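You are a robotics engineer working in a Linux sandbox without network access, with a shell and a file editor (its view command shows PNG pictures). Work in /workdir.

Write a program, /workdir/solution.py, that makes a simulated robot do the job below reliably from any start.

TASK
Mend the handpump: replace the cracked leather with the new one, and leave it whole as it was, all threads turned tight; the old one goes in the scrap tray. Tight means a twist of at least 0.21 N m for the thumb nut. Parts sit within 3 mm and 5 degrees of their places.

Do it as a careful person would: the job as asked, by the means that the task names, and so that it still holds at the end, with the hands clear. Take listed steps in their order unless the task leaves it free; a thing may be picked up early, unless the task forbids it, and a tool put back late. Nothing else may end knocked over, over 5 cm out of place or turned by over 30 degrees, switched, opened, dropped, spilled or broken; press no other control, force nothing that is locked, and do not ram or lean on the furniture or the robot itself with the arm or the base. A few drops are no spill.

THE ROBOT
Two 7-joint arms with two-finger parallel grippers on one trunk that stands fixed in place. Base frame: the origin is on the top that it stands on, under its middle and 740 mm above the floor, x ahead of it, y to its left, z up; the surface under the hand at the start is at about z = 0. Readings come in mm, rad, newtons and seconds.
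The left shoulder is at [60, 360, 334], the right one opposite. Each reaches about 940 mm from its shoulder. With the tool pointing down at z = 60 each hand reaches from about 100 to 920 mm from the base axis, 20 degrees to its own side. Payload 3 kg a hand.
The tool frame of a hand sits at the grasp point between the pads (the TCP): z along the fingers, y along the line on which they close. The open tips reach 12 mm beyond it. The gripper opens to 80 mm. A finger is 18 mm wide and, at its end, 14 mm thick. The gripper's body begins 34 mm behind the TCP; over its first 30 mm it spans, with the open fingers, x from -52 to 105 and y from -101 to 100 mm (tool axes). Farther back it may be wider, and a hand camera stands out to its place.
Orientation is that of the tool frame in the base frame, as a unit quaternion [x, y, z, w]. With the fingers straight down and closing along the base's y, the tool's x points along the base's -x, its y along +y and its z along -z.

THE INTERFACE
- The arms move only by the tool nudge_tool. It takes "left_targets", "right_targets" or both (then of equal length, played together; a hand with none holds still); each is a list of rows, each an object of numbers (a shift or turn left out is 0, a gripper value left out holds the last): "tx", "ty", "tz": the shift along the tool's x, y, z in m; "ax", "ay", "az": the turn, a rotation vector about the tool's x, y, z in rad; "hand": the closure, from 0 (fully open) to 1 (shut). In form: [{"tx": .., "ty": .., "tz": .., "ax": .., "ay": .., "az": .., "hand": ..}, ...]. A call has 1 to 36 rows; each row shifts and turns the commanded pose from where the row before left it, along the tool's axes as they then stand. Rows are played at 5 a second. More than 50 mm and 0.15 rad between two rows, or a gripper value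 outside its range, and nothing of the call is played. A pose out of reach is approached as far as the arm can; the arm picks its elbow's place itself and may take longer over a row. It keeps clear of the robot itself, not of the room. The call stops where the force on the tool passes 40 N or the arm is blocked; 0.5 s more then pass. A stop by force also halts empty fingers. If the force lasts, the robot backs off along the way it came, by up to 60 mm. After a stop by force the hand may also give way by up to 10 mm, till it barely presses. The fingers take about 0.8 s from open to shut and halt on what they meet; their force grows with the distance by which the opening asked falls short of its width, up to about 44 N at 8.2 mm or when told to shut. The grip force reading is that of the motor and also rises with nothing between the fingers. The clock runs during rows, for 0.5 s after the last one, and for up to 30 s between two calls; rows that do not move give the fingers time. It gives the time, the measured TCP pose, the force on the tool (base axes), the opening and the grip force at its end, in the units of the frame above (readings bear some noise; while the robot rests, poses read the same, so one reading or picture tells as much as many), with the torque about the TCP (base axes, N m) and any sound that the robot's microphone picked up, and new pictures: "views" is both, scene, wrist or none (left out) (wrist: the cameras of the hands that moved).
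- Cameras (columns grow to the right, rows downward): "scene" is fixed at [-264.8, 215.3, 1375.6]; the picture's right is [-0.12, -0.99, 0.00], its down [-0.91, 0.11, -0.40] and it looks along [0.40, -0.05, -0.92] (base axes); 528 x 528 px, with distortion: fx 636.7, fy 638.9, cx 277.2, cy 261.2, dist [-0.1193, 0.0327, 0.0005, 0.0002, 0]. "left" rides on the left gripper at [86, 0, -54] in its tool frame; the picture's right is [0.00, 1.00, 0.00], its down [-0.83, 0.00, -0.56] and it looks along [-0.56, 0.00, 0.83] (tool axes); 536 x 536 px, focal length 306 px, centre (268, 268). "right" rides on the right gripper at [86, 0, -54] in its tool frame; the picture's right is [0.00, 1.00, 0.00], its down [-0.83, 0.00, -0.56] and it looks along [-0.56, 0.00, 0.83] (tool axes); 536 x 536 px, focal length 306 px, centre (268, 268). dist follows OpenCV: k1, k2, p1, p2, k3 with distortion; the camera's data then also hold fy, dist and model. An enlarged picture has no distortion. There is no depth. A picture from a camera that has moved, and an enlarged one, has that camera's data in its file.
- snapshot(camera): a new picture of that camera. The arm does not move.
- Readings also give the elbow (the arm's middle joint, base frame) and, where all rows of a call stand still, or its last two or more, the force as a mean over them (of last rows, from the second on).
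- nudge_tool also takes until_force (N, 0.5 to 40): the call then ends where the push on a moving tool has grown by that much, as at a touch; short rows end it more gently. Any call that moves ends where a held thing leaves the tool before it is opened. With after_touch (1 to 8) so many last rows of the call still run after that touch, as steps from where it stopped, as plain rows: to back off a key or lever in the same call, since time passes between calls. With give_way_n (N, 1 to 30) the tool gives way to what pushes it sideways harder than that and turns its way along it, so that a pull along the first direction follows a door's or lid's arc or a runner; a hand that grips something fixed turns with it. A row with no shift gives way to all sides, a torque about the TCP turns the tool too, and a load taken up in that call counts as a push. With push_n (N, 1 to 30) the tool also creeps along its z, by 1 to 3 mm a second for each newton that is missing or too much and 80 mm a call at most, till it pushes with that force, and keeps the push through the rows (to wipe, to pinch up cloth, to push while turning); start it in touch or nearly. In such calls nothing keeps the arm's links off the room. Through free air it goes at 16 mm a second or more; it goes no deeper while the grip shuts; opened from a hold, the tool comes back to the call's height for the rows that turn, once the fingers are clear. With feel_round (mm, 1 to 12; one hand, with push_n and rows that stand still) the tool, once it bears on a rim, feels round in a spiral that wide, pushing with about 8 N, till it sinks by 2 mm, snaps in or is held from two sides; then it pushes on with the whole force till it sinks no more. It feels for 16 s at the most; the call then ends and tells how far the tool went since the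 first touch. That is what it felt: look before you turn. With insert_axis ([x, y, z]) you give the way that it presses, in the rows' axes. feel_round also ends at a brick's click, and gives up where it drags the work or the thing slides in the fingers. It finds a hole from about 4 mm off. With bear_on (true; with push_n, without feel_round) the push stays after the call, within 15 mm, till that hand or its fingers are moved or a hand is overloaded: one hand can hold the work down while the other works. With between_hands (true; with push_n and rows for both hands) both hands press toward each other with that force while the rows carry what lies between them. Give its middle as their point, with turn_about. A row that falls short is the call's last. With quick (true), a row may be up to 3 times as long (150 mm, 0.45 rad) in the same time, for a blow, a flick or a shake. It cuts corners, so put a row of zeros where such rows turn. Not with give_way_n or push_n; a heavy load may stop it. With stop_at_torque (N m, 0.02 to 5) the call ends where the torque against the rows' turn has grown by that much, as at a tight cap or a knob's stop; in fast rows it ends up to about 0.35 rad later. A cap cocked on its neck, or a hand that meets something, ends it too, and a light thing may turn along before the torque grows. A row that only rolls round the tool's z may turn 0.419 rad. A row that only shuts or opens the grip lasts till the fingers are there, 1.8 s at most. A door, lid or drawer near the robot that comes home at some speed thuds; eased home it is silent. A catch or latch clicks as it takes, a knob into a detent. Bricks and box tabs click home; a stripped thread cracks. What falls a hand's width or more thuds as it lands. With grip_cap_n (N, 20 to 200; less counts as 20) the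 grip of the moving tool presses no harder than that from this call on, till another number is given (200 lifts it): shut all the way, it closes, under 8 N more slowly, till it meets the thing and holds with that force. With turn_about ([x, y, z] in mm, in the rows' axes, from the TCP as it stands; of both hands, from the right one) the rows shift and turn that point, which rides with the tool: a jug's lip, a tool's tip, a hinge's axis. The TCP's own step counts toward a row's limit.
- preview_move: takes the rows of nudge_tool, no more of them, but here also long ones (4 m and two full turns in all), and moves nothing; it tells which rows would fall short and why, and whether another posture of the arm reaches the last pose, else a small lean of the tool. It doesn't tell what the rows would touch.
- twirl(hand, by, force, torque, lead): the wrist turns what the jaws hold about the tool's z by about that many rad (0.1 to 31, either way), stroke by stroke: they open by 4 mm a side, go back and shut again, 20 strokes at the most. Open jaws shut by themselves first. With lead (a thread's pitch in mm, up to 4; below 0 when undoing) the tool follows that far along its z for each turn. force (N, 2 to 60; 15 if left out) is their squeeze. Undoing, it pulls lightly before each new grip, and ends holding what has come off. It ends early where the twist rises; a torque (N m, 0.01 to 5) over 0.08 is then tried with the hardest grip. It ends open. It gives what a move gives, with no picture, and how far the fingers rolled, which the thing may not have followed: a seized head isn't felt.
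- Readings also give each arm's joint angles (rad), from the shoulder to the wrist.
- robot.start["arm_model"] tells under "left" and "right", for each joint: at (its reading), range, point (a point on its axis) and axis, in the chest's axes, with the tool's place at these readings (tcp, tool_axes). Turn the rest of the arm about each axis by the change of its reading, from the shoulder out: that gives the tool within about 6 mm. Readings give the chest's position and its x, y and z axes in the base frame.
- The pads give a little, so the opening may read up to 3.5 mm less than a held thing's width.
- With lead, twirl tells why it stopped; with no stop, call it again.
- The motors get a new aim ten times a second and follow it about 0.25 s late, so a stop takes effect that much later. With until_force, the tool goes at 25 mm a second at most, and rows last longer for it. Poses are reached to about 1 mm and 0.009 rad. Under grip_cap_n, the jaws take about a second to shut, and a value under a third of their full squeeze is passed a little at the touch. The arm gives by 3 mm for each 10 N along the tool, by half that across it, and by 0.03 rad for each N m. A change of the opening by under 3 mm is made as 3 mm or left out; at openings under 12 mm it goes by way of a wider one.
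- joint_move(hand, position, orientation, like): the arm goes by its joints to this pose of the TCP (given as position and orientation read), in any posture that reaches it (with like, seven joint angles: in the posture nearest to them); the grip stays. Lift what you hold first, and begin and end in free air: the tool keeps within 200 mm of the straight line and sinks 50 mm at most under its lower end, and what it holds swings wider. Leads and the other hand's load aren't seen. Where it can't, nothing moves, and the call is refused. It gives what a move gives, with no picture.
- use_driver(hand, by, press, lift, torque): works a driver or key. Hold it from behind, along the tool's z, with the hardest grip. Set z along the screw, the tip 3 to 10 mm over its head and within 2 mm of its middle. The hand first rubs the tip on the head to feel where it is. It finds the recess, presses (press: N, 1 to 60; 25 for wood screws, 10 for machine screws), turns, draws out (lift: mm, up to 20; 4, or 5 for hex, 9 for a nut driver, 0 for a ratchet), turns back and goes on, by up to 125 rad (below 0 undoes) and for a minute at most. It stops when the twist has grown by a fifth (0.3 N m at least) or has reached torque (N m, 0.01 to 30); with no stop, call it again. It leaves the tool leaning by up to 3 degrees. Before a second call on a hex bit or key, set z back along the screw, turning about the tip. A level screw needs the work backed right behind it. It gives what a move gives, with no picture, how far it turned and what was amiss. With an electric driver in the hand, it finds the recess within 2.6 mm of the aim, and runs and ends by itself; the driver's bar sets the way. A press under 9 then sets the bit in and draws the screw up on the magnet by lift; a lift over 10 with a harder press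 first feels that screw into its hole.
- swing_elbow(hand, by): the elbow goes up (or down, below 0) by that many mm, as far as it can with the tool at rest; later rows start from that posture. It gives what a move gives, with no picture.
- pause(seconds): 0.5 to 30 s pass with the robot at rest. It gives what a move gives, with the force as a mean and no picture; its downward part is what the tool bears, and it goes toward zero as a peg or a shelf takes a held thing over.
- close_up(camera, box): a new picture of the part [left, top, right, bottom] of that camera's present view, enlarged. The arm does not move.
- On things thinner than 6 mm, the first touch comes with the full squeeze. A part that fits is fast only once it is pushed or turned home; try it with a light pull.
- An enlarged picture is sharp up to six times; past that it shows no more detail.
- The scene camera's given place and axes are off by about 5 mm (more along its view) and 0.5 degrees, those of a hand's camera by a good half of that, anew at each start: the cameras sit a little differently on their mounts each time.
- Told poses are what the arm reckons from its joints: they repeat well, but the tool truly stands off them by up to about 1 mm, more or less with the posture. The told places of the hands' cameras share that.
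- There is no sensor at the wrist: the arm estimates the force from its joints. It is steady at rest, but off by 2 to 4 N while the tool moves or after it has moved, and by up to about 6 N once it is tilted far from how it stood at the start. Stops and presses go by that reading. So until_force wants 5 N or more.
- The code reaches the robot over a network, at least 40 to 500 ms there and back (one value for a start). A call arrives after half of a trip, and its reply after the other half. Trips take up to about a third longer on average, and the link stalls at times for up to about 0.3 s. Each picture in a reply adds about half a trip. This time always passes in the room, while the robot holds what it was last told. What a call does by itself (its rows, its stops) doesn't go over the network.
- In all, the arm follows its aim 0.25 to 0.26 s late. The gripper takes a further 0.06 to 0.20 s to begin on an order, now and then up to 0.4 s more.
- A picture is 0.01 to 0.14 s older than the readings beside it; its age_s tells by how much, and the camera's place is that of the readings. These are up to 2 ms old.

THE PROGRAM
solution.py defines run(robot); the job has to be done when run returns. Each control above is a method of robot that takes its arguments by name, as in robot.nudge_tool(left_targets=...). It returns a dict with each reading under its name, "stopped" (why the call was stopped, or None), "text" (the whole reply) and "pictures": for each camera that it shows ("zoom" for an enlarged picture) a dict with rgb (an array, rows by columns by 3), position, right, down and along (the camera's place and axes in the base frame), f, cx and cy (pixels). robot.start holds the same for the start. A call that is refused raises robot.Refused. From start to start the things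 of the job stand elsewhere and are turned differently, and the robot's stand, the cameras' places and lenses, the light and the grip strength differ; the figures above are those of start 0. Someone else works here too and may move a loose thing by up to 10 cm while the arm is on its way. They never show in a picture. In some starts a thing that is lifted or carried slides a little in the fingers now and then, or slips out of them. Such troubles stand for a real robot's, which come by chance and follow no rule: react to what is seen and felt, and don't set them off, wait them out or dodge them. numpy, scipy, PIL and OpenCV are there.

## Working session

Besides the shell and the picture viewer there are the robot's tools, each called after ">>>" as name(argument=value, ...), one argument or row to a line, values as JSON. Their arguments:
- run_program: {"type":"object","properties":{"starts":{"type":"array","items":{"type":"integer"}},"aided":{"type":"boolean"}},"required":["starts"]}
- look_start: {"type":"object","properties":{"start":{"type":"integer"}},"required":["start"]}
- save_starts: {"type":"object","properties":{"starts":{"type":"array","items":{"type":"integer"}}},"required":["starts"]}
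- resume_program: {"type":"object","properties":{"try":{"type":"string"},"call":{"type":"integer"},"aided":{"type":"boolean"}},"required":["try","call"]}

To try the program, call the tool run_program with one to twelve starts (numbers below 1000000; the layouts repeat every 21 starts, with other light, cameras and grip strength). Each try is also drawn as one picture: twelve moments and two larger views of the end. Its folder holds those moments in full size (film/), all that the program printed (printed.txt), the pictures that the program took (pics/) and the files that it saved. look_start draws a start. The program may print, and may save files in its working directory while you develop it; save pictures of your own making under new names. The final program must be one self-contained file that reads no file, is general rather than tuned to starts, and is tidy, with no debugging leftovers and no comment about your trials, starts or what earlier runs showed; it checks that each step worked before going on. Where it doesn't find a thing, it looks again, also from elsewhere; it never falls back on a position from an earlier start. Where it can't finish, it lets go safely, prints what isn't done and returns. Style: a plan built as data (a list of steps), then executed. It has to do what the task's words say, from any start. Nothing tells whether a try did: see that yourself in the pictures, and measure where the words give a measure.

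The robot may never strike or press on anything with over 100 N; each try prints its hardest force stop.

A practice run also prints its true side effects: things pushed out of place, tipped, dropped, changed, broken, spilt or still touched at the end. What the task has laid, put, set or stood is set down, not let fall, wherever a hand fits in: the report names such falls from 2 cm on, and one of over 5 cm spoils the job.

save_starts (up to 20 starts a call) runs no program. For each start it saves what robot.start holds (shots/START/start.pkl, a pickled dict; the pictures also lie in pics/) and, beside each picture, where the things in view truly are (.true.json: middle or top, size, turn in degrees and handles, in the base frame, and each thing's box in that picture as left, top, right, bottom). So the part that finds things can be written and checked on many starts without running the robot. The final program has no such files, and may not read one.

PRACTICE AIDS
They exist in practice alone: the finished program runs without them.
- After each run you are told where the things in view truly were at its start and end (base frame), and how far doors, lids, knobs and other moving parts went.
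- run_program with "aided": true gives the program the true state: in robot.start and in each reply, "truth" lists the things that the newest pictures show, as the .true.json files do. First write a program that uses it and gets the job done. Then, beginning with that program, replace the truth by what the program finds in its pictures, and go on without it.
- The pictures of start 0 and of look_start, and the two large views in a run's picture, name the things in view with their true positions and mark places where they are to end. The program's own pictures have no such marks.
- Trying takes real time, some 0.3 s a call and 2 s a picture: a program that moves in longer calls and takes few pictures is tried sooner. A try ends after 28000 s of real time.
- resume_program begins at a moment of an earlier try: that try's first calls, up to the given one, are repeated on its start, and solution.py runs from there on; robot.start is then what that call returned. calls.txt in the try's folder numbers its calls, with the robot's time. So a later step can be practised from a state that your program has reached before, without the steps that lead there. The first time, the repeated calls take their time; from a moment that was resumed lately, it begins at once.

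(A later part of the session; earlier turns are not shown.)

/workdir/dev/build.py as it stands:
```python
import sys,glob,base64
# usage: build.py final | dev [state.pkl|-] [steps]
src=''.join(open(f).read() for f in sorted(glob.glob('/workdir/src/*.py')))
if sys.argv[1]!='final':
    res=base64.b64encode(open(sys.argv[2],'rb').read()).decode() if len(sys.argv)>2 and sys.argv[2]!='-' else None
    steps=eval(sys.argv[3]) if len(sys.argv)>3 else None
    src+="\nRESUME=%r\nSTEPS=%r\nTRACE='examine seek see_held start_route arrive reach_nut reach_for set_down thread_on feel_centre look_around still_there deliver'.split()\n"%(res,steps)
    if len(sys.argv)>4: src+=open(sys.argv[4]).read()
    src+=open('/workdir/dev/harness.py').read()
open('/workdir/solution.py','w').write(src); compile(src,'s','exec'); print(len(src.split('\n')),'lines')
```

```bash
cd /workdir && cat src/g_*.py && cat src/f_*.py
```

```text
# ---------------------------------------------------------------------------------- what is where

FOUND, SURE, PLAIN = .55, .7, .8
NUT_LIES = [(0., 0.), (180., 0.)] + [(tilt, yaw) for tilt in (51., 90.) for yaw in range(0, 360, 45)]


def best(fits, guess=None):
    return max(fits, key=lambda found: found.evidence, default=Fit(guess, 0, 0))


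def settled(solids, poses, points):
    """The poses let down from the height of the studs till one of the points meets the bench or a solid."""
    spots = riding(poses, np.array(points, float))
    corner = spots[..., :2].min((0, 1))
    cells = np.rint((spots[..., :2] - corner) / 4).astype(int)
    grid = corner + 4 * np.moveaxis(np.indices(cells.max((0, 1)) + 1), 0, -1)
    tops = np.max([z * (solids.distance(np.insert(grid, 2, z, axis=2)) < 1.6) for z in np.arange(4., 100., 4.)], 0)
    poses = poses.copy()
    poses[:, 2, 3] += (tops[cells[..., 0], cells[..., 1]] - spots[..., 2]).max(1)
    return poses


def distinct(poses, points, count):
    """The first few poses that put the points in clearly different places."""
    chosen = []
    for T in poses:
        if len(chosen) < count and all(np.abs(apply(T - other, points)).max() > 18 for other in chosen):
            chosen.append(T)
    return chosen


class Scene:
    """The arms and the things: `at` holds their poses, `lost` those that have to be searched for,
    `dropped` those that fell or toppled, and `felt` the places at which the studs were felt."""

    def __init__(self, robot):
        self.arms = [Arm(robot, side) for side in SIDES]
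        self.at, self.felt = {}, {}
        self.lost, self.dropped = set(), set()

    def seat(self, name):
        return self.at['base'] @ SEATS[name]

    def hold(self, name):
        return hold_for(name, self.at[name])

    def rests_on_studs(self, name):
        """The pose of a thing that is put over the studs and let go."""
        return pose(THREAD * (THINGS[name][0] is NUT) * UP) @ self.seat(name)

    def on_studs(self, name, T):
        off = inverse(self.seat(name)) @ T
        return np.linalg.norm(off[:2, 3]) < 10 and -6 < off[2, 3] < THREAD + 3 and tilt_of(T) < ASKEW

    def seated(self, name):
        return name in SEATS and name in self.at and name not in self.lost and self.on_studs(name, self.at[name])

    def note_stud(self, name, place):
        """Set the base, and what sits on it, by the places at which its studs were felt."""
        self.felt[name] = np.r_[place[:2], 0.]
        if len(self.felt) == 2:
            line = self.felt['right nut'] - self.felt['left nut']
            change = level(*sum(self.felt.values()) / 2, np.degrees(np.arctan2(line[1], line[0]))) @ inverse(self.at['base'])
        else:
            change = pose((self.felt[name] - self.seat(name)[:3, 3]) * [1, 1, 0])
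        for part in [part for part in self.at if self.seated(part)] + ['base']:
            self.at[part] = change @ self.at[part]

    def solids(self, *but, swell=0.):
        return MAST + [s for name, T in self.at.items() if name not in but for s in placed(T, THINGS[name][0].solids, swell)]

    def screens(self, *but):
        return self.solids(*but) + [s for arm in self.arms for s in foot_solids(arm.chain.points[0, 1])]

    # Going about

    def room(self, arm, opening, but=None, more=(), leeway=0.):
        other = self.arms[arm is self.arms[0]]
        robot = [*mast_fence(leeway), *foot_fence(other.chain.points[0, 1], leeway),
                 *placed(np.eye(4), other.chain.solids(other.joints), 13. - leeway / 2)]
        leaflet = (placed(self.at['leaflet'], LEAFLET.solids, 14. - leeway / 2) if 'leaflet' in self.at
                   else [block((140, -2000, 0), (2000, 2000, 275))])
        return Room(arm.chain, [BENCH, *WALLS, *robot, *leaflet, *more, *self.solids(but, 'leaflet', swell=3.)], opening, leeway)

    def travel(self, arm, posture):
        """Take an arm to a posture; where the robot goes otherwise than planned, plan anew by way of a freer one."""
        room = self.room(arm, arm.width)
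        for attempt in range(6):
            before = arm.joints
            if arm.travel(room.path(before, posture)):
                return
            if attempt or np.abs(arm.joints - before).max() < .01:
                arm.travel(room.path(arm.joints, room.freest(arm.joints + RANDOM.normal(0, .25, (60, 7)))))
        raise Trouble(f'the {arm.side} arm does not get there')

    def rest(self, posture):
        for arm in sorted(self.arms, key=lambda arm: arm.pose[2, 3]):
            if max(apart(arm.pose, arm.chain.shape(posture)[0][0])) > 4:
                self.travel(arm, posture)

    # Seeing

    def fit_standing(self, views, name, guess, wider=1.):
        """A thing's pose at the height and tilt of the guess, by the view that shows it best."""
        kind, foot = THINGS[name][0], level(*guess[:3, 3])
        spin = 0. if kind is NUT and abs(guess[2, 2]) > .99 else 25. if kind is NUT else 5. * wider
        pivot = inverse(guess) @ foot
        fits = [fit([view], about(kind, pivot), foot, (6 * wider, 6 * wider, 0, 0, 0, spin), (5, 5, .01, .01, .01, .01 + spin),
                    self.screens(name)) for view in views]
        good = [found for found in fits if found.evidence > 0] or [best(fits, foot)]
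        return Fit(best(good).pose @ inverse(pivot), sum(f.found for f in good), sum(f.missed for f in good))

    def fit_thing(self, views, name, guess, wider=1.):
        """Refine a thing's pose.  What has fallen may lie askew, and a nut in any of its stable ways."""
        kind = THINGS[name][0]
        if kind is not NUT and tilt_of(guess) > ASKEW:
            spans = np.array([6, 6, 6, 10, 6, 6])
            guess, wider = fit(views, kind, guess, wider * spans, spans, self.screens(name)).pose, .4
        found = self.fit_standing(views, name, guess, wider)
        if kind is NUT and (name in self.dropped or found.share < PLAIN) and not self.on_studs(name, guess):
            return best(self.fit_standing(views, name, footing(guess) @ level(0, 0, 0, yaw) @ lying(tilt), wider)
                        for tilt, yaw in NUT_LIES)
        return found

    def examine(self, arms, name, guess, wider=1.):
        """Fit a thing in enlarged pictures; of the new leather, also tell which way its hinge points."""
        points = apply(guess, THINGS[name][0].edges(1e6 * UP)[:, :3])
        centre = (points.min(0) + points.max(0)) / 2
        radius = np.linalg.norm(points - centre, axis=1).max() + 16 * wider
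        views = list(filter(None, (arm.look(centre, radius) for arm in arms)))
        found = self.fit_thing(views, name, guess, wider)
        if name == 'new leather' and sum(hinge_side(view, found.pose) for view in views) < -.05:
            return found._replace(pose=found.pose @ level(0, 0, 0, 180))
        return found

    def fallen_poses(self, name, views, count=50000):
        """The likeliest poses of a fallen thing that lies on or against something near where it fell, or upside down."""
        kind, poses = THINGS[name][0], []
        above = level(*self.at[name][:2, 3], 30)
        for roll, spread in [(0, 0)] if kind is NUT else [(0, 20), (140, 6), (-140, 6)]:
            places = nudged(above, RANDOM.uniform(-1, 1, (count, 6)) * [130, 130, 0, 0, 0, 90 * (kind is not NUT)])
            tilts = RANDOM.normal([0, 0, 0, roll, 0, 0], [0, 0, 0, spread, .6 * spread, 0], (count, 6))
            batch = settled(Solids(self.screens(name)), places @ nudged(np.eye(4), tilts), [(0, 0, 0)] if kind is NUT else LEATHER_TIPS)
            scores = sum(Probe(view, kind, above @ pose(axes=turn('x', roll)), []).contrast(batch, 6.) for view in views)
            poses += distinct(batch[np.argsort(-scores)[:400]], PLATE[0], 10 if spread > 10 else 4)
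        return poses

    def resting(self, name, T):
        """A pose that is about level and close above or below a support, put flat on that."""
        flat = settled(Solids(self.screens(name)), level(*T[:3, 3], yaw_of(T))[None], [(0, 0, 0)])[0]
        return flat if name in SEATS and tilt_of(T) < ASKEW and abs(flat[2, 3] - T[2, 3]) < 8 else T

    def toppled_poses(self, views):
        """The poses in which the pump covers most of the brass in the views, each also turned by half."""
        maps = [view.brass(placed(np.eye(4), self.screens('pump', 'tray'), 4.)) for view in views]

        def cover(poses, blur):
            spots = riding(poses, PUMP_BRASS)
            return sum(bilinear(cv2.GaussianBlur(brass, (0, 0), blur), view.project(spots)).mean(1)
                       for view, brass in zip(views, maps)) + np.minimum(spots[..., 2].min(1), 0) / 50
        poses = []
        for view, brass in 2 * list(zip(views, maps)):
            odds = cv2.blur(brass, (9, 9)).ravel().astype(float).clip(.01) ** 4
            rays = view.rays(np.c_[np.divmod(RANDOM.choice(len(odds), 30000, p=odds / odds.sum()), brass.shape[1])[::-1]])
            batch = np.tile(np.eye(4), (30000, 1, 1))
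            batch[:, :3, :3] = Rotation.from_euler('ZXZ', RANDOM.random((30000, 3)) * [360, 100, 360], degrees=True).as_matrix()
            batch[:, :3, 3] = view.eye + rays * (view.eye[2] - RANDOM.uniform(25, 150, (30000, 1))) / np.maximum(-rays[:, 2:], .2)
            batch = batch @ level(0, 0, -60)
            poses.append(batch[np.argsort(-cover(batch, 6.))[:80]])
        poses = np.concatenate(poses)
        for size in np.geomspace(12, 1.5, 14):
            trials = poses[:, None] @ nudged(np.eye(4), np.r_[np.zeros((1, 6)), RANDOM.normal(0, size, (39, 6))])
            scores = cover(trials.reshape(-1, 4, 4), max(size / 2, 1.)).reshape(-1, 40)
            poses = trials[np.arange(len(poses)), scores.argmax(1)]
        return [T @ level(0, 0, 0, yaw) for T in distinct(poses[np.argsort(-scores.max(1))], PUMP_BRASS, 8) for yaw in (0, 180)]

    def credit(self, name, found):
        """The evidence for a pose.  A leather's counts less if it is askew, and far less if nothing bears it on some side."""
        if THINGS[name][1] is not LEATHER_HOLD or tilt_of(found.pose) < .5:
            return found.evidence
        points = apply(found.pose, np.r_[PLATE[0], LEATHER_TIPS])
        gaps = np.minimum(Solids(self.screens(name)).distance(points), points[:, 2])
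        contacts = points[gaps < gaps.min() + 5] - found.pose[:3, 3]
        return found.evidence * (.9 if (contacts @ heading(np.arange(0, 360, 10)).T).max(0).min() > -8 else .5)

    def guesses(self, name, views):
        """Rough poses in which the views may show a thing."""
        kind = THINGS[name][0]
        known, inner = Solids(self.screens(name)), kind.edges(1e6 * UP)[:, :3] * [.85, .85, 1] + UP
        guesses = [T for T in search(views, kind, (-120, -560), (620, 640), 0.)
                   if (known.distance(apply(T, inner)) > 0).mean() > .95][:6]
        if name in SEATS:
            guesses = [settled(known, T[None], [(0, 0, 0)])[0] for T in guesses]
        if name in self.at:
            guesses += [self.at[name]]
        if name in self.dropped:
            guesses += [self.rests_on_studs(name)] + ([] if kind is PUMP else self.fallen_poses(name, views))
        return guesses + (self.toppled_poses(views) if kind is PUMP else [])

    def seek(self, name, arms, views):
        """Search the whole bench for a thing.  The bare base has a leather's outline, so more is asked of a fit there."""
        kind = THINGS[name][0]
        taken = [self.at[other][:2, 3] for other in SEATS if other in self.at.keys() - self.lost - {name} and not self.seated(other)]
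        rough = [(self.fit_standing if kind is NUT else self.fit_thing)(views, name, T, 1.5) for T in self.guesses(name, views)]
        rough = [self.resting(name, found.pose) for found in sorted(rough, key=lambda found: -self.credit(name, found))
                 if found.share > .35 and all(np.linalg.norm(found.pose[:2, 3] - place) > 22 for place in taken)]
        if THINGS[name][1] is LEATHER_HOLD and name in self.dropped:
            rough = [self.resting(name, T @ face) for T in rough for face in LEATHER_FACES]
        fits = [self.examine(arms, name, T) for T in distinct(rough, [(0, 0, 0), (0, 0, 22)], 6 if name in self.dropped else 3)]
        fits = [found for found in fits if found.evidence >= 10
                and found.share > (SURE if name in SEATS and self.on_studs(name, found.pose) else FOUND)]
        if fits:
            self.note_pose(name, max(fits, key=lambda found: self.credit(name, found)).pose)
            self.lost.discard(name)
        return bool(fits)

    def note_pose(self, name, T):
        """Note where a thing was seen; if it sits on the studs, they tell that better than a picture."""
        if name in SEATS and self.on_studs(name, T):
            turned = THINGS[name][0] is not NUT and abs(wrap(yaw_of(T) - yaw_of(self.seat(name)))) > 90
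            T = self.at[name] if self.seated(name) else self.rests_on_studs(name) @ level(0, 0, 0, 180 * turned)
        self.at[name] = T

    def still_there(self, name, views):
        found = self.fit_standing(views, name, self.at[name])
        if found.missed and (found.share < SURE or THINGS[name][0] is NUT):
            found = self.examine(self.arms, name, self.at[name])
        if found.share > FOUND:
            self.note_pose(name, found.pose)
        return found.share > FOUND or not found.missed

    def survey(self, names):
        """Check from the resting arms that things are where they were, and search for those that are not."""
        self.rest(LOOKOUT)
        views = [arm.look() for arm in self.arms]
        self.lost.update(name for name in names if name not in self.at)
        for name in sorted(names, key=lambda name: name in self.lost):
            if name not in self.lost and self.still_there(name, views):
                continue
            if self.seek(name, self.arms, views) or name not in self.lost:
                continue
            if name in SEATS and name in self.at:
                self.dropped.add(name)
            if not self.seek(name, self.arms, views) and not self.look_around(name):
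                raise Trouble(f'the {name} is not to be seen')

    def look_around(self, name):
        """Search for a thing from other places over the bench."""
        for arm, sign in zip(self.arms, (1, -1)):
            for x, y in ((290, 100), (200, 20), (440, 150), (420, 380)):
                Q, _ = self.room(arm, arm.width).postures(np.array([stance((x, sign * y, 400), 180, -25)]), 20)
                if len(Q):
                    self.travel(arm, Q[awkwardness(Q).argmin()])
                    if self.seek(name, [arm], [arm.look()]):
                        self.rest(LOOKOUT)
                        return True
            self.rest(LOOKOUT)
        return False

    def see_held(self, arm, name, held, view):
        """The pose of a held thing in the tool's frame as the view shows it, or `held` if it does not."""
        kind, hold = THINGS[name][0], self.hold(name)
        jaws = level(*arm.pose[:3, 3], arm.stance[3])
        pivot = inverse(arm.pose @ held) @ jaws
        shape = squashed(about(kind, pivot), arm.width) if hold is LEATHER_HOLD else about(kind, pivot)
        free = np.array([.5, .5, 1, 0, 0, 0] if kind is NUT else 6 * [1])
        slack = .01 + free * [2, .7, 1.5, 1, 3, 2]
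        kept = fit([view], shape, jaws, free * [1.5, .5, 1.5, 0, 2, 2], slack, self.screens(name))
        slides = [(0, 0, -depth, 0, 0, 0) for depth in (0, 7, 14)] + [(0, 0, 0, 0, a, 0) for a in (-40, -20, 20, 40) if kind is PUMP]
        slid = best(fit([view], shape, T, free * [6, 1, 4, 2, 12, 12], 2.5 * slack, self.screens(name))
                    for T in nudged(jaws, np.array(slides, float)))
        found = slid if slid.evidence > kept.evidence + 8 else kept
        return inverse(arm.pose) @ found.pose @ inverse(pivot) if found.share > SURE else held

    def see_base(self, arm, name, held, view):
        """The base as a view shows it that also shows the held thing, so that the errors of both cancel."""
        screens = self.screens(name, 'base') + placed(arm.pose @ held, THINGS[name][0].solids)
        found = fit([view], BASE, self.at['base'], (2, 2, 0, 0, 0, 0), (1.5, 1.5, .3, .01, .01, .5), screens)
        return found.pose if found.share > SURE and found.found > 20 else self.at['base']


# ------------------------------------------------------------------------------------------ routes

# How a thing is held: the TCP's height over its bottom, how far off that may be, the least and greatest
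# width there, the jaws' opening on the way in, their force, the lift that frees it from the studs, the
# height that the hand keeps over it while it comes near, and its grips (azimuth, lean, half a stroke, cost).
# The hand is too wide to stand upright beside the barrel, so it leans away from the pump at a nut.
# A gripped leather narrows, so its holes fit the studs only if the jaws close gently and across it.
Hold = namedtuple('Hold', 'height tolerance widths opening force rise headroom grips')
NUT_HOLD = Hold(17.5, 3., (18., 33.), 40., 200., 16., 0.,
                [(a, lean, 0, cost) for a in range(0, 360, 10) for lean, cost in ((25, 0), (-45, 1.5), (45, 2))])
NUT_TURNING = NUT_HOLD._replace(rise=11., grips=[(a + 180 * (lean < 0), lean, half, 150 / half + abs(a) / 200 + cost)
                                                 for lean, cost in ((25, 0), (38, .8), (-50, 1.2))
                                                 for a in range(-60, 61, 6) for half in (50, 45, 40, 34, 27, 21, 16)])
LEATHER_LEANS = 0, -12, 10, 16, 22, -25, -38
LEATHER_HOLD = Hold(19.2, 5., (16., 25.), 44., 20., 42., 0.,
                    [(a, lean, 0, abs(lean) / 25) for a in range(0, 360, 10) for lean in LEATHER_LEANS])
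LEATHER_ON_STUDS = LEATHER_HOLD._replace(grips=[(side + a, lean, 0, (a / 12) ** 2 + abs(lean) / 25)
                                                for side in (0, 180) for a in range(-20, 21, 5) for lean in LEATHER_LEANS])
LEATHER_PINCH = Hold(22., 5., (-1., 12.), 66., 20., 42., 0.,
                     [(a, lean, 0, abs(lean) / 25) for a in (0, 180) for lean in (-50, -38, -25, -12, 0, 12, 25)])
PUMP_HOLD = Hold(112., 4., (41., 57.), 76., 200., 42., 40.,
                 [(a, lean, 0, cost) for a in range(0, 360, 15) for lean, cost in ((-55, 0), (-48, .2), (-65, 2), (55, 3))])

THINGS = {'handpump': (HANDPUMP, None), 'base': (BASE, None), 'tray': (TRAY, None), 'leaflet': (LEAFLET, None),
          'pump': (PUMP, PUMP_HOLD), 'right nut': (NUT, NUT_HOLD), 'left nut': (NUT, NUT_HOLD),
          'cracked leather': (OLD_LEATHER, LEATHER_HOLD), 'new leather': (NEW_LEATHER, LEATHER_HOLD)}
SEATS = {'pump': level(0, 0, PUMP_SEAT), 'right nut': level(STUDS[1], 0, NUT_SEAT), 'left nut': level(STUDS[0], 0, NUT_SEAT, 180),
         'cracked leather': level(0, 0, LEATHER_SEAT), 'new leather': level(0, 0, LEATHER_SEAT)}
GATE, ASKEW = 70., 4.

Grip = namedtuple('Grip', 'pose stance half cost')
Taking = namedtuple('Taking', 'cost grip first last')
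# One end of a route: the thing's pose there, the arm's posture at the gate, and the hand's stances:
# at the gate with open jaws, gripping, with the thing lifted clear, at carrying height, and midway.
End = namedtuple('End', 'pose posture gate grip lifted over via')
Route = namedtuple('Route', 'cost arm near far')


def hold_for(name, T):
    hold = THINGS[name][1]
    return LEATHER_PINCH if hold is LEATHER_HOLD and tilt_of(T) > 60 else hold


def gate_of(s, hold):
    """The stance from which the hand comes in to a grip."""
    return raised(backed(s, GATE), hold.headroom)


def grips_on_fallen_nut(T):
    """Jaws that close along the line about which the nut is tipped can tip it back; others can only shift it."""
    foot, height = footing(T), NUT_HOLD.height
    if tilt_of(T) > 170:
        places = [(foot @ level(0, 0, 0, yaw), (0, 0, height), a, 0.) for yaw in range(0, 360, 20) for a in (0, 180)]
    else:
        places = [(foot, (0, 0, height), a, 3. * (a % 180 > 0)) for a in range(0, 360, 15)]
        places += [(foot, (-3.5, 0, 16), a, 2.) for a in (90, 270) if tilt_of(T) > 80]
    return [Grip(F @ lying(tilt_of(T)), stance(apply(F, place), yaw_of(F) + a, lean), 0, cost)
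            for F, place, a, cost in places for lean in (-50, -38, -25, -12, 0, 12, 25)]


def grips_on_overturned_leather(T):
    """Pinches across the plate, leaning away from the knob; the closing jaws stand the plate on its edge and in line."""
    along = T[:3, 0] * np.sign(np.cross(UP, T[:3, 2]) @ T[:3, 0])
    grips = []
    for x, skew in itertools.product((-55, -32, 32, 55), range(-45, 46, 15)):
        foot = level(*(T[:2, 3] + x * along[:2]), 0, np.degrees(np.arctan2(along[1], along[0])) + skew)
        grips += [Grip(foot @ level(-x, 2, 0) @ edgewise(90), stance(foot[:3, 3] + LEATHER_PINCH.height * UP, yaw_of(foot) + a, lean),
                       0, cost + abs(x) / 25 + (skew / 25) ** 2) for a, lean, _, cost in LEATHER_PINCH.grips if x * lean * (90 - a) >= 0]
    return grips


def grips_on_loose_pump(T):
    """Grips on the cap and on the barrel; those cost more in which the pump's weight would swing it."""
    tools = [T @ tool_pose(stance(z * UP, a, lean)) for z in (60, 75, 112) for a in range(0, 360, 10)
             for lean in (-48, -55, -62, -70, -78, -86, 55, 70)]
    return [Grip(T, stance_of(tool), 0, (np.cross(apply(T, 60 * UP) - tool[:3, 3], UP) @ tool[:3, 1] / 20) ** 2) for tool in tools]


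def grips_on(kind, hold, T):
    if hold is LEATHER_PINCH:
        return grips_on_overturned_leather(T)
    if kind is NUT and tilt_of(T) > ASKEW:
        return grips_on_fallen_nut(T)
    if kind is PUMP and (tilt_of(T) > ASKEW or T[2, 3] < LEATHER_SEAT):
        return grips_on_loose_pump(T)
    return [Grip(T, stance_of(T @ tool_pose(stance(hold.height * UP, a, lean))), *rest) for a, lean, *rest in hold.grips]


def stance_for(T, held, azimuth):
    """The stance that brings a thing to T if it has the pose `held` in the tool's frame; both may be many."""
    return stance_of(T @ inverse(held), azimuth)


def tightness(gap):
    return np.maximum(0, 1 - gap / 14) ** 2


def awkwardness(Q):
    return .1 * np.linalg.norm((Q - LOOKOUT)[:, :6], axis=1)


def takings(arm, room, room_with_thing, hold, grips):
    """The ways to make one of the grips, turn the thing and lift it, the cheapest first."""
    ways = np.array([[gate_of(s, hold), backed(s, GATE - 15), s, swung(s, -half), swung(s, half),
                      *[raised(swung(s, k * half), hold.rise) for k in (1, -1, 0)]] for _, s, half, _ in grips])
    costs = np.array([grip.cost for grip in grips]) + arm.dislike(ways[:, 2:5]).max(1)
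    fitting = np.flatnonzero(np.all([room_with_thing.hand_fits(ways[:, k]) for k in range(5)], 0))
    if not len(fitting):
        return []
    first, index = room_with_thing.postures(ways[fitting, 0], int(np.clip(1500 / len(fitting), 10, 60)))
    last, gap = room_with_thing.follow(first, ways[fitting[index], :5])
    first, last, index, gap = (a[gap > 0] for a in (first, last, fitting[index], gap))
    last, lift_gap = room.follow(last, ways[index, 4:])
    costs = costs[index] + tightness(np.minimum(gap, lift_gap)) + awkwardness(first)
    return [Taking(costs[i], grips[index[i]], first[i], last[i]) for i in np.argsort(costs) if lift_gap[i] > 0]


def draft_routes(kind, hold, taken, fars, count=30000):
    """Random carries from the takings to `fars`: the indices of both, the stances, the load's balls and the costs."""
    i, j = ((len(options) * RANDOM.random(count) ** power).astype(int) for options, power in ((taken, 2.5), (fars, 2.)))
    a, near, near_cost = (np.array(part)[i] for part in zip(*((t.grip.stance, t.grip.pose, t.cost) for t in taken)))
    far, far_cost = (np.array(part)[j] for part in zip(*fars))
    held = inverse(tool_pose(a)) @ near
    b = stance_for(far, held, a[:, 3])
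    b[:, 3] -= 360 * np.sign(b[:, 3] - a[:, 3]) * (RANDOM.random(count) < .2)
    lifted, extra = raised(a, hold.rise), RANDOM.choice([0, 0, 35, 70, 130], count)
    leave = shifted(raised(lifted, extra), (kind is NUT) * (35 * np.sign(a[:, 4:5]) * heading(a[:, 3]) + 15 * UP))
    drop = np.where(RANDOM.random(count) < .33, np.maximum(45, leave[:, 2] - b[:, 2]), RANDOM.choice([45, 75], count))
    detour = RANDOM.choice([0, 1], (count, 1)) * RANDOM.uniform([-30, -90, 0, -40, 0, 0], [150, 90, 110, 40, 0, 0], (count, 6))
    ways = np.stack([gate_of(a, hold), a, lifted, leave, (leave + raised(b, drop)) / 2 + detour, raised(b, drop),
                     b, backed(b, GATE), gate_of(b, hold)], 1)
    effort = np.abs(b[:, 3] - a[:, 3]) + extra + drop + np.linalg.norm(detour, axis=1)
    balls = np.array(kind.balls, float)
    loads = np.dstack([riding(held, balls), np.tile(balls[:, 3], (count, 1))])
    return i, j, ways, loads, near_cost + far_cost + effort / 200 + .3 * RANDOM.random(count)


def find_routes(arm, room, taken, kind, hold, fars, wanted=1):
    """Some cheap routes from one of the takings to one of `fars` (pose, cost), the cheapest first."""
    if not taken or not fars:
        return []
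    i, j, ways, loads, costs = draft_routes(kind, hold, taken, fars)
    costs += arm.dislike(ways[:, 6])
    Q, gaps = np.array([taking.last for taking in taken])[i], np.full(len(i), 50.)
    order = np.r_[np.argsort(costs[:3000]), 3000:len(costs)]
    order = order[(np.abs(ways[order, 6, 4:]) < [90, 25 if hold is LEATHER_PINCH else 8]).all(1)]
    found, followed = [], 0
    for live in np.split(order, 200 * np.cumsum(range(1, 17))):
        for k in (6, 7, 8, 5, 4, 3):
            live = live[room.hand_fits(ways[live, k])] if len(live) else live
        followed += len(live)
        for legs, loaded in ((slice(2, 4), False), (slice(3, 6), True), (slice(5, 9), False)):
            Q[live], gap = room.follow(Q[live], ways[live, legs], loads[live] if loaded else None)
            gaps[live], live = np.minimum(gaps[live], gap), live[gap > 0]
        found += list(live)
        if len(found) >= wanted or followed > 3000:
            break
    costs += tightness(gaps) + awkwardness(Q)
    return [Route(costs[k], arm, End(taken[i[k]].grip.pose, taken[i[k]].first, *ways[k, :5]),
                  End(fars[j[k]][0], Q[k], *ways[k, [8, 6]], raised(ways[k, 6], 33), *ways[k, [5, 4]]))
            for k in sorted(found, key=lambda k: costs[k])]


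def free_spots(kind, solids, lanes, origin):
    """Poses (with costs, the cheapest first) in which a thing that is at `origin` can stand elsewhere on the bench,
    clear of the solids and, if possible, off the lanes."""
    poses = np.array([level(x, y, 0, yaw) for x in range(90, 421, 30) for y in range(-420, 391, 30) for yaw in range(0, 360, 30)])
    balls = np.array(kind.balls + [(0, 0, 110, 30)], float)
    free, off_lanes = ((Solids(some).distance(riding(poses, balls)) - balls[:, 3]).min(1) for some in (solids, lanes))
    wanted = 80 if kind is not NUT else 120 if tilt_of(origin) > ASKEW else 55
    away = np.linalg.norm(poses[:, :2, 3] - origin[:2, 3], axis=1)
    cost = away / 160 + np.maximum(wanted - free, 0) / 25 + np.maximum(60 - off_lanes, 0) / 45
    return [(poses[i], cost[i]) for i in np.argsort(cost) if free[i] > 15 and away[i] > 70][:1500]
```

```bash
cd /workdir && cat src/d_*.py && cat dev/harness.py && ls runs/035* | head -60
```

```text
# -------------------------------------------------------------------------------------- the things

# Each thing has its origin under its middle.  The x of the base, the pump and the leathers runs
# from stud to stud; their y points to the pump's lever and to the hinge of the leather's flap.
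STUDS = (-62., 62.)
LEATHER_SEAT, PUMP_SEAT, NUT_SEAT, STUD_TOP, TRAY_FLOOR = 70., 74., 79., 95., 4.
THREAD = 7.5
PLATE = hull([(62, 0, 15.5), (0, 0, 30), (-62, 0, 15.5), (0, 0, 30)], 6.)
FLANGE = hull([(61.9, 0, 15.1), (0, 0, 30.2), (-61.9, 0, 15.1), (0, 0, 30.2)], 4.5)
BOARD = rectangle(100, 60, 2., 10.)
TRAY_RIM = rectangle(100, 55, 9., 10.)
SHEET = pose((0, -29, 132), turn('x', -27))

# solids: what it fills; balls: the same for a carried thing; period: the turn that leaves its
# outline the same; margin: how far on either side of an edge the coarse search compares colours.
Kind = namedtuple('Kind', 'edges solids balls period margin', defaults=((), (), 180., 6.))


def about(kind, pivot):
    """The same kind of thing with its origin at `pivot`."""
    back = inverse(pivot)

    def edges(eye):
        rows = kind.edges(apply(pivot, eye))
        return np.c_[apply(back, rows[:, :3]), rows[:, 3:6] @ pivot[:3, :3], rows[:, 6:9] @ pivot[:3, :3], rows[:, 9]]
    return Kind(edges, placed(back, kind.solids))


def narrowing(width):
    """The share by which all of a leather narrows between jaws that hold its knob at this width."""
    return max(0., 1 - width / 21.1)


def squashed(leather, width):
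    """A leather as it looks in jaws that close along y."""
    scale = np.array([1, 1 - narrowing(width), 1])

    def edges(eye):
        rows = leather.edges(eye / scale)
        return edge_rows(rows[:, :3] * scale, rows[:, 3:6], rows[:, 6:9], ANY)
    return Kind(edges, leather.solids[-1:])


def lying(tilt):
    """The pose of a nut that is tipped over by an angle, with its head over the origin."""
    axes = turn('y', tilt)
    return pose((-14 * axes[0, 2], 0, -(np.array([(8.3, 0, 0), (14, 0, 7), (14, 0, 21)]) @ axes[2]).min()), axes)


def footing(T):
    """The level pose under a nut that lies at T."""
    return T @ inverse(lying(tilt_of(T)))


def edgewise(tilt):
    """The pose of a leather that stands on one long edge."""
    return pose(30 * np.sin(np.radians(tilt)) * UP, turn('x', tilt))


def plate_solids(low, high):
    flank = [Solid(level(i * 28.9, j * 8.2, (low + high) / 2, -i * j * 13.5), np.array([31, 14, (high - low) / 2]), 0., 0.)
             for i in (1, -1) for j in (1, -1)]
    return flank + [block((-77.5, -15.5, low), (77.5, 15.5, high), 15.5), post(0, 0, 30, low, high)]


def base_edges(eye):
    bolts = [silhouette(circle(i * 88, j * 47.5, 4.6, 8), 24, 28, eye, DARK) for i in (1, -1) for j in (1, -1)]
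    studs = [flanks((x, 0, 81), (x, 0, 92), 4., eye, ANY) for x in STUDS]
    return np.concatenate([silhouette(BOARD, 0, 22, eye, WARM), *bolts, *studs])


def pump_edges(eye):
    holes = [hole(x, 4.4, 5 * (eye[2] > 0), ANY) for x in STUDS]
    return np.concatenate([silhouette(FLANGE, 0, 5.1, eye, BRASS), *holes,
                           silhouette(circle(0, 0, 26.2, 24), 105.5, 116.6, eye, BRASS),
                           flanks((0, 0, 15), (0, 0, 90), 22.1, eye, BRASS, 10),
                           flanks((0, 0, 145), (0, 48, 149.6), 3.9, eye, ANY),
                           flanks((0, 56, 150.3), (0, 97, 154.3), 7.6, eye, ANY),
                           flanks((0, -30, 88.4), (0, -62, 89.7), 7.6, eye, BRASS)])


def leather_edges(tone):
    def edges(eye):
        holes = [hole(x, 5., 4 * (eye[2] > 0), ANY) for x in STUDS]
        return np.concatenate([silhouette(PLATE, 0, 4, eye, tone), *holes,
                               silhouette(circle(0, 0, 11., 16), 4, 21, eye, ANY, (False, True))])
    return edges


def hinge_side(view, T):
    """Above 0 if a leather's flap has its hinge toward y: the dark cut is then on the other side."""
    darkness = []
    for middle in (90, 270):
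        points, normals = circle(0, 0, 19.7, 12, middle - 24, middle + 24)
        line = apply(T, points[:, None] + np.linspace(-4, 4, 33)[:, None] * normals[:, None] + 4 * UP)
        seen = view.sees(line[:, 16] + UP, placed(T, LEATHER_SOLIDS))
        profile = bilinear(view.channels[..., 0].copy(), view.project(line))[seen]
        darkness.append(np.median(np.median(profile, 1) - profile.min(1)) if seen.sum() > 3 else .2)
    return darkness[1] - darkness[0]


def nut_edges(eye):
    head, collar = circle(0, 0, 14.1, 28), circle(0, 0, 8.3, 18)
    rows = [silhouette(head, 7, 21, eye, DARK), flanks((0, 0, 9), (0, 0, 19), 14.4, eye, DARK, 5),
            silhouette(collar, 0, 7, eye, ANY, (True, False)), flanks((0, 0, 1.5), (0, 0, 5.5), 8.3, eye, ANY, 3)]
    if not 0 < eye[2] < 21:
        (points, normals), z = (head, 21) if eye[2] > 0 else (collar, 0)
        near = ((eye - points) * normals).sum(1) > 0
        rows += [rim((points[near], normals[near]), z, ANY, 0.), hole(0, 4.2, z, ANY)]
    return np.concatenate(rows)


def tray_edges(eye):
    return silhouette(TRAY_RIM, 0, 32, eye, RED)


def leaflet_edges(_):
    """Three sides of the sheet, and the outlines of three boards that are printed on it."""
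    lines = [(LIGHT, (-210, 149), (-210, -149), (210, -149), (210, 149)),
             (DARK, (77, -52), (77, -124), (192, -124), (192, -52), (77, -52)),
             (DARK, (-192, 53), (-106, 22), (-71, 50)), (DARK, (-44, -114), (18, -135), (43, -113))]
    rows = []
    for tone, *corners in lines:
        corners = apply(SHEET, [(x, 0, z) for x, z in corners])
        for a, b in zip(corners, corners[1:]):
            rows.append(segment(a, b, np.cross(SHEET[:3, 1], b - a), tone, int(np.linalg.norm(b - a) / 12) + 3)[1:-1])
    return np.concatenate(rows)


def finger_edges(width):
    def edges(_):
        rows = []
        for s in (1, -1):
            def at(x, y, z):
                return x, s * (width / 2 + y), z
            rows += [segment(at(9, 2.5, 8.3), at(9, 8, 8.3), (1, 0, 1), ANY),
                     segment(at(-9, 2, -6.15), at(-9, 8, -6.15), (-1, 0, -1), ANY),
                     segment(at(9, 9, 6.5), at(9, 9, -4.5), (0, s, 0), DARK, 12),
                     segment(at(6, 8.3, -6.3), at(-7, 8.3, -6.3), (0, s, 0), DARK, 12),
                     segment(at(9, 14.15, 6.5), at(9, 14.15, -4.5), (0, s, 0), ANY)]
        return np.concatenate(rows)
    return edges


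def hand_solids(width):
    """What of a hand stands in its own camera's way."""
    half = width / 2
    pads = [block((-9.5, s * (half + 7) - 7.7, -7), (9.5, s * (half + 7) + 7.7, 9)) for s in (1, -1)]
    fingers = [rod((0, s * (half + 11), -6), (0, s * (half + 34), -40), 12.5) for s in (1, -1)]
    return pads + fingers + [block((-22, -100, -90), (20, 100, -36))]


PLATE_BALLS = [(x, 0, 6, r) for x, r in ((-62, 18), (-35, 24), (0, 31), (35, 24), (62, 18))]
PUMP_BRASS = np.concatenate([PLATE[0][::5] * .85 + 3 * UP, circle(0, 0, 21, 6)[0] + 111 * UP, [(0, y, 89) for y in (-38, -52, -66)],
                             *[circle(0, 0, 16, 4)[0] + z * UP for z in (25, 55, 85)]])
LEATHER_FACES = np.eye(4), pose(4 * UP, turn('x', 180))
LEATHER_TIPS = np.r_[PLATE[0][::3], circle(0, 0, 11, 6)[0] + 22 * UP]
LEATHER_SOLIDS = plate_solids(0, 4) + [post(0, 0, 11, 4, 22)]

BASE = Kind(base_edges, [block((-100, -60, 0), (100, 60, 22.5)), post(0, 0, 36, 22, 34), post(0, 0, 25, 24, 62),
                         *plate_solids(60, 70), *[post(x, 0, 4, 70, STUD_TOP) for x in STUDS]], margin=8.)
PUMP = Kind(pump_edges,
            plate_solids(0, 5) + [post(0, 0, 22.5, 5, 105), post(0, 0, 26.3, 104, 117), post(0, 0, 18, 117, 124),
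                                  block((-5, -8, 115), (5, 24, 148)), rod((0, -8, 144), (0, 54, 150), 4.),
                                  rod((0, 52, 150), (0, 101, 155), 8.), rod((0, 0, 89), (0, -74, 90), 8.),
                                  rod((0, -66, 90), (0, -73, 60), 8.5)],
            PLATE_BALLS + [(0, 0, z, 29) for z in (35, 70, 105)] + [(0, y, 140 + .15 * y, 16) for y in (0, 30, 60, 90)]
            + [(0, -45, 86, 14), (0, -70, 76, 20)], 360.)
NEW_LEATHER = Kind(leather_edges(WARM), LEATHER_SOLIDS, PLATE_BALLS)
OLD_LEATHER = Kind(leather_edges(DARK), LEATHER_SOLIDS, PLATE_BALLS)
NUT = Kind(nut_edges, [post(0, 0, 8.3, 0, 7), post(0, 0, 14, 7, 21)], [(0, 0, 11, 18)], 1., 5.)
ASSEMBLY = [BASE, about(PUMP, level(0, 0, -PUMP_SEAT)), *[about(NUT, level(x, 0, -NUT_SEAT)) for x in STUDS]]
HANDPUMP = Kind(lambda eye: np.concatenate([part.edges(eye) for part in ASSEMBLY]),
                [s for part in ASSEMBLY for s in part.solids], period=360., margin=7.)
TRAY = Kind(tray_edges, [block((-100, -55, 0), (100, 55, TRAY_FLOOR), 9.)]
            + [block((-95, s * 53.5 - 1.5, 0), (95, s * 53.5 + 1.5, 32)) for s in (1, -1)]
            + [block((s * 98.5 - 1.5, -50, 0), (s * 98.5 + 1.5, 50, 32)) for s in (1, -1)], margin=8.)
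LEAFLET = Kind(leaflet_edges, [*placed(SHEET, [block((-210, 1, -149), (210, 4, 149))]), block((-210, -25, 0), (210, 97, 130))],
               period=360., margin=9.)

BENCH = block((-2000, -2000, -500), (2000, 2000, 0))
WALLS = [block((595, -2000, 0), (1500, 2000, 2000)), block((-2000, -1500, 0), (2000, -545, 2000))]
MAST = [post(0, 0, 46, 0, 85), block((-100, -26, 84), (74, 26, 110)), rod((-8, 0, 100), (-190, 0, 860), 20),
        block((-260, -110, 800), (-50, 110, 1000))]


def foot_solids(y):
    return [block((-95, y - 97, 0), (134, y + 97, 25), 45), block((-85, y - 80, 0), (128, y + 80, 90), 55),
            post(60, y, 62, 0, 300)]


def mast_fence(leeway):
    """About the room round the mast that the robot keeps its elbows out of."""
    return [rod((-56, 0, 300), (-190, 0, 860), 45. - 2 * leeway)]


def foot_fence(y, leeway):
    """About the room round an arm's foot that the robot keeps its hands out of."""
    *blocks, pillar = foot_solids(y)
    return placed(np.eye(4), blocks, 18. - leeway) + [pillar, post(60, y, 67, 0, 180)._replace(swell=30. - leeway)]


# ======================================================================== practice harness (dev only)
import pickle, base64, traceback, time as _time, functools
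np.set_printoptions(precision=2, suppress=True, linewidth=220)
_log = open('log.txt', 'w'); _looks = []; _S = dict(n=0, job=None, truth=None)
def LOG(*a):
    print(*a, file=_log, flush=True)
def P(T):
    return '(%.1f %.1f %.1f y%.1f t%.1f)' % (*T[:3, 3], yaw_of(T), tilt_of(T))
def brief(x):
    if isinstance(x, Fit): return '%s share %.2f n %d' % (P(x.pose), x.share, x.found)
    if isinstance(x, End): return 'End%s' % x.grip
    if isinstance(x, Arm): return x.side
    if isinstance(x, np.ndarray): return P(x) if x.shape == (4, 4) else str(x)
    if isinstance(x, (str, float, int, bool)) or x is None: return str(x)
    if isinstance(x, tuple) and not hasattr(x, '_fields'): return ' '.join(map(brief, x))
    return '.'
class Spy:
    def __init__(s, robot):
        s.r = robot; s.start = robot.start; s.Refused = robot.Refused
    def __getattr__(s, name):
        def call(**k):
            try:
                r = getattr(s.r, name)(**k)
            except s.Refused as e:
                _S['n'] += 1; LOG('#%d REFUSED' % _S['n'], name, e); raise
            _S['n'] += 1; _S['truth'] = r.get('truth')
            side = k.get('hand') or k.get('camera') or ('left' if 'left_targets' in k else 'right' if 'right_targets' in k else None)
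            extra = [l[:110] for l in r['text'].split('\n') if l and not l.startswith(('left_', 'right_', 'chest', 'head pan', 'time', 'left joints', 'right joints', 'truth', 'stops so far'))]
            line = '#%d %s %s t%s' % (_S['n'], name[:5], side and side[0], r.get('time'))
            if name in ('nudge_tool', 'joint_move'):
                T = pose(r[side + '_position'], Rotation.from_quat(r[side + '_orientation']).as_matrix())
                a = _S['job'].arms[side == 'right']
                line += ' r%d %s' % (len(k.get(side + '_targets', [])), stance_of(T))
                if name == 'nudge_tool':
                    line += ' e%s lag%.2f' % (T[:3, 3] - a.aim[:3, 3], Rotation.from_matrix(T[:3, :3] @ a.aim[:3, :3].T).as_rotvec(degrees=True)[2])
                line += ' F%s Tz%.2f w%.1f g%.0f' % (np.array(r[side + '_wrist_force']), r[side + '_wrist_torque'][2], r[side + '_gripper_width'], r[side + '_grasp_force'])
            if name in ('snapshot', 'close_up'):
                extra = [e for e in extra if 'sound' in e]
                now = ['%s[%g %g %g] y%g t%g' % (t['name'][:7], *t['centre'], t['yaw'], t.get('tilt') or 0) for t in r.get('truth') or [] if 'centre' in t]
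                line += ' ' + ' '.join(x for x in now if x not in _S.setdefault('told', set())); _S['told'].update(now)
            LOG(line, extra or '')
            return r
        return call
def _traced(f):
    @functools.wraps(f)
    def g(self, *a, **k):
        t = _time.process_time()
        try:
            r = f(self, *a, **k)
        except Trouble as e:
            LOG('   !!', f.__name__, brief(a), '->', e); raise
        more = ' abs ' + P(a[0].pose @ r) if f.__name__ in ('see_held',) else ''
        LOG('   >', f.__name__, brief(a), '->', brief(r) + more, '[%.1fs]' % (_time.process_time() - t))
        return r
    return g
for _n in TRACE:
    if hasattr(Job, _n): setattr(Job, _n, _traced(getattr(Job, _n)))
_fit = fit
def fit(views, kind, guess, *a, **k):
    r = _fit(views, kind, guess, *a, **k)
    import sys
    who = sys._getframe(1).f_code.co_name
    if who in ('see_held', 'see_base', 'calibrate'): LOG('      fit', who, len(views), brief(r), 'moved', (inverse(guess) @ r.pose)[:3, 3])
    return r
_look = Arm.look
def look(self, *a, **k):
    v = _look(self, *a, **k)
    if v:
        j = _S['job']
        _looks.append(dict(n=_S['n'], side=self.side, pose=self.pose, width=self.width, q=self.joints, mount=self.mount, at=dict(j.at), truth=_S['truth']))
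        pickle.dump(_looks, open('looks.pkl', 'wb'))
    return v
Arm.look = look
_init = Job.__init__
def init(self, robot):
    _init(self, robot); _S['job'] = self
    if RESUME:
        st = pickle.loads(base64.b64decode(RESUME)); _S['n'] = st['n']
        self.__dict__.update(st['job'])
        for arm, d in zip(self.arms, st['arms']): arm.__dict__.update(d)
Job.__init__ = init
def _marked(i, step):
    @functools.wraps(step)
    def g(job, *a):
        st = dict(n=_S['n'], step=i, job={k: v for k, v in job.__dict__.items() if k not in ('arms', 'busy', 'ends')}, start=job.arms[0].robot.start,
                  arms=[{k: getattr(x, k) for k in ('aim', 'stance', 'mount', 'shunned')} for x in job.arms])
        st['start'] = {k: v for k, v in st['start'].items() if k in ('arm_model', 'chest position')}
        if not job.busy: pickle.dump(st, open('state_%d_%d.pkl' % (i, _S['n']), 'wb'))
        LOG('=== step', i, a, 'after call', _S['n']); _S['step'] = i
        return step(job, *a)
    return g
PLAN = [p._replace(action=_marked(i, p.action)) for i, p in enumerate(PLAN)]
_print = print
def print(*a, **k):
    LOG('   PRINT', *a)
    if 'file' not in k: _print('#%d' % _S['n'], *[str(x)[:150] for x in a])
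def LOG(*a):
    _print(*a, file=_log, flush=True)
_survey = Job.survey
def survey(job, *a):
    if job.lost and 'base' in job.at: _marked(_S.get('step', 0), lambda j: None)(job)
    return _survey(job, *a)
Job.survey = survey
if RESUME:
    _st = pickle.loads(base64.b64decode(RESUME)); PLAN = PLAN[_st['step']:]
if STEPS: PLAN = [p for p in PLAN if p[0] in STEPS] if isinstance(STEPS, list) else PLAN[:STEPS]
_run = run
def run(robot):
    spy = Spy(robot)
    if RESUME:
        spy.start = dict(_st['start'], **robot.start)
        if len(spy.start.get('pictures') or {}) < 2 or 'left' not in spy.start['pictures']:
            spy.start['pictures'] = {s: robot.snapshot(camera=s)['pictures'][s] for s in SIDES}
            _st['n'] += 2; globals()['RESUME'] = base64.b64encode(pickle.dumps(_st))
    try:
        _run(spy)
    except Exception:
        LOG(traceback.format_exc()); _print(traceback.format_exc()[-500:])
runs/035_start106:
calls.txt
film
film.png
log.txt
looks.pkl
pics
printed.txt
solution.py
state_0_7.pkl
state_10_585.pkl
state_11_621.pkl
state_12_735.pkl
state_13_769.pkl
state_1_37.pkl
state_2_106.pkl
state_3_110.pkl
state_4_141.pkl
state_5_197.pkl
state_6_229.pkl
state_7_259.pkl
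state_8_289.pkl
state_8_401.pkl
state_8_502.pkl
state_9_553.pkl

runs/035_start107:
calls.txt
film
film.png
log.txt
looks.pkl
pics
printed.txt
solution.py
state_0_6.pkl
state_10_351.pkl
state_11_385.pkl
state_12_501.pkl
state_13_538.pkl
state_1_39.pkl
state_2_94.pkl
state_3_98.pkl
state_4_129.pkl
state_5_185.pkl
state_6_218.pkl
state_7_248.pkl
state_8_280.pkl
state_9_320.pkl

runs/035_start108:
calls.txt
film
film.png
log.txt
looks.pkl
pics
printed.txt
solution.py
state_0_7.pkl
```

```bash
cd /workdir && python3 dev/build.py dev runs/035_start107/state_8_280.pkl 1 dev/x8.py && cat src/a_*.py | sed -n 1,200p | grep -n "^def \|^class " 
```

```text
2058 lines
22:class Trouble(Exception):
28:def unit(v):
32:def wrap(angle):
36:def heading(angle):
40:def turn(axis, angle):
44:def pose(place=(0, 0, 0), axes=np.eye(3)):
50:def level(x, y, z, yaw=0.):
54:def inverse(T):
58:def apply(T, points):
62:def riding(poses, points):
67:def nudged(T, changes):
74:def yaw_of(T):
78:def tilt_of(T):
82:def apart(A, B):
88:def stance(place, azimuth, lean):
92:def tool_pose(s):
100:def stance_of(T, near=0.):
109:def shifted(s, by):
113:def raised(s, height):
117:def swung(s, angle):
121:def backed(s, distance):
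125:def between(a, b, step, swing):
136:def block(low, high, corner=0., axes=np.eye(3)):
141:def post(x, y, radius, low, high):
145:def rod(a, b, radius):
151:def ball(centre, radius):
155:def placed(T, solids, swell=0.):
159:class Solids:
```

>>> resume_program(
  try="035_start107",
  call=280,
  aided=true,
)

```text
start 107: the program ran to its end; ended at 811 s after 64 calls; force stops 5, the hardest at 40 N; side effects: rp leather is still touched; picture: runs/037_start107/film.png
truly, at the start (base frame, mm): new leather middle [111.0, -181.0, 11.0], turned -140.0 degrees; brass pump middle [197.0, -20.0, 156.0], turned -90.0 degrees; thumb nut middle [186.0, 42.0, 89.0], turned -90.0 degrees; thumb nut middle [186.0, -82.0, 89.0], turned -90.0 degrees; scrap top [221.0, 189.0, 4.0], turned -78.0 degrees; pump leaflet middle [496.0, -164.0, 133.0], turned -99.0 degrees
truly, at the end (base frame, mm): new leather middle [183.0, -22.0, 113.0], turned -87.0 degrees; brass pump middle [400.0, 391.0, 82.0], turned -90.0 degrees; thumb nut middle [391.0, 149.0, 11.0], turned -88.0 degrees; thumb nut middle [299.0, -180.0, 11.0], turned -55.0 degrees; cracked leather middle [226.0, 192.0, 15.0], turned -78.0 degrees; scrap top [221.0, 189.0, 4.0], turned -78.0 degrees; scrap tray middle [221.0, 189.0, 16.0], turned -78.0 degrees; pump leaflet middle [496.0, -164.0, 133.0], turned -99.0 degrees
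#307 (0, 0) [([186.0, -21.0, 112.0], -89.0, 1)] -> [ 1.2 -0.8 -2.4] [([187.0, -21.0, 81.0], -90.0, 0)] w 19.8
#307 ['stops so far: 1, the hardest at 40 N']
#313 (-3, 0) [([186.0, -17.0, 113.0], -90.0, 0)] -> [-0.6  3.  21.7] [([185.0, -17.0, 105.0], -90.0, 0)] w 20.0
#313 ['stops so far: 2, the hardest at 40 N']
#319 (0, 2) [([187.0, -20.0, 113.0], -90.0, 0)] -> [ 1.8 -0.  -2.4] [([187.0, -20.0, 81.0], -90.0, 0)] w 21.4
#319 ['stops so far: 3, the hardest at 40 N']
#325 (1.5, 0) [([186.0, -22.0, 113.0], -89.0, 1)] -> [ 0.2 -1.  -2.5] [([185.0, -21.0, 81.0], -90.0, 0)] w 21.4
#325 ['stops so far: 3, the hardest at 40 N']
#331 (-4.5, -2) [([183.0, -15.0, 113.0], -89.0, 1)] -> [ 0.9  0.3 -2.3] [([186.0, -20.0, 81.0], -90.0, 0)] w 21.4
#331 ['stops so far: 4, the hardest at 40 N']
#337 (2, 2) [([187.0, -22.0, 113.0], -90.0, 0)] -> [ 1.  -0.6 -2.3] [([186.0, -20.0, 81.0], -90.0, 0)] w 21.4
#337 ['stops so far: 5, the hardest at 40 N']
#343 (-1.5, -3) [([182.0, -18.0, 113.0], -90.0, 0)] -> [-2.7 -2.  11.5] [([183.0, -22.0, 94.0], -87.0, 10)] w 21.4
#343 ['stops so far: 5, the hardest at 40 N']
er(arm, name, *self.ends)
    ~~~~~~~~~~~~^^^^^^^^^^^^^^^^^^^^^^^
  File "solution.py", line 1988, in g
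    r = f(self, *a, **k)
  File "solution.py", line 1565, in deliver
    (self.thread_on if self.on_studs(name, goal.pose) else self.set_down)(arm, name, goal)
    ~~~~~~~~~~~~~~~~~~~~~~~~~~~~~~~~~~~~~~~~~~~~~~~~~~~~~~~~~~~~~~~~~~~~~^^^^^^^^^^^^^^^^^
  File "solution.py", line 1988, in g
    r = f(self, *a, **k)
  File "solution.py", line 1935, in thread_test
    raise SystemError
SystemError
```

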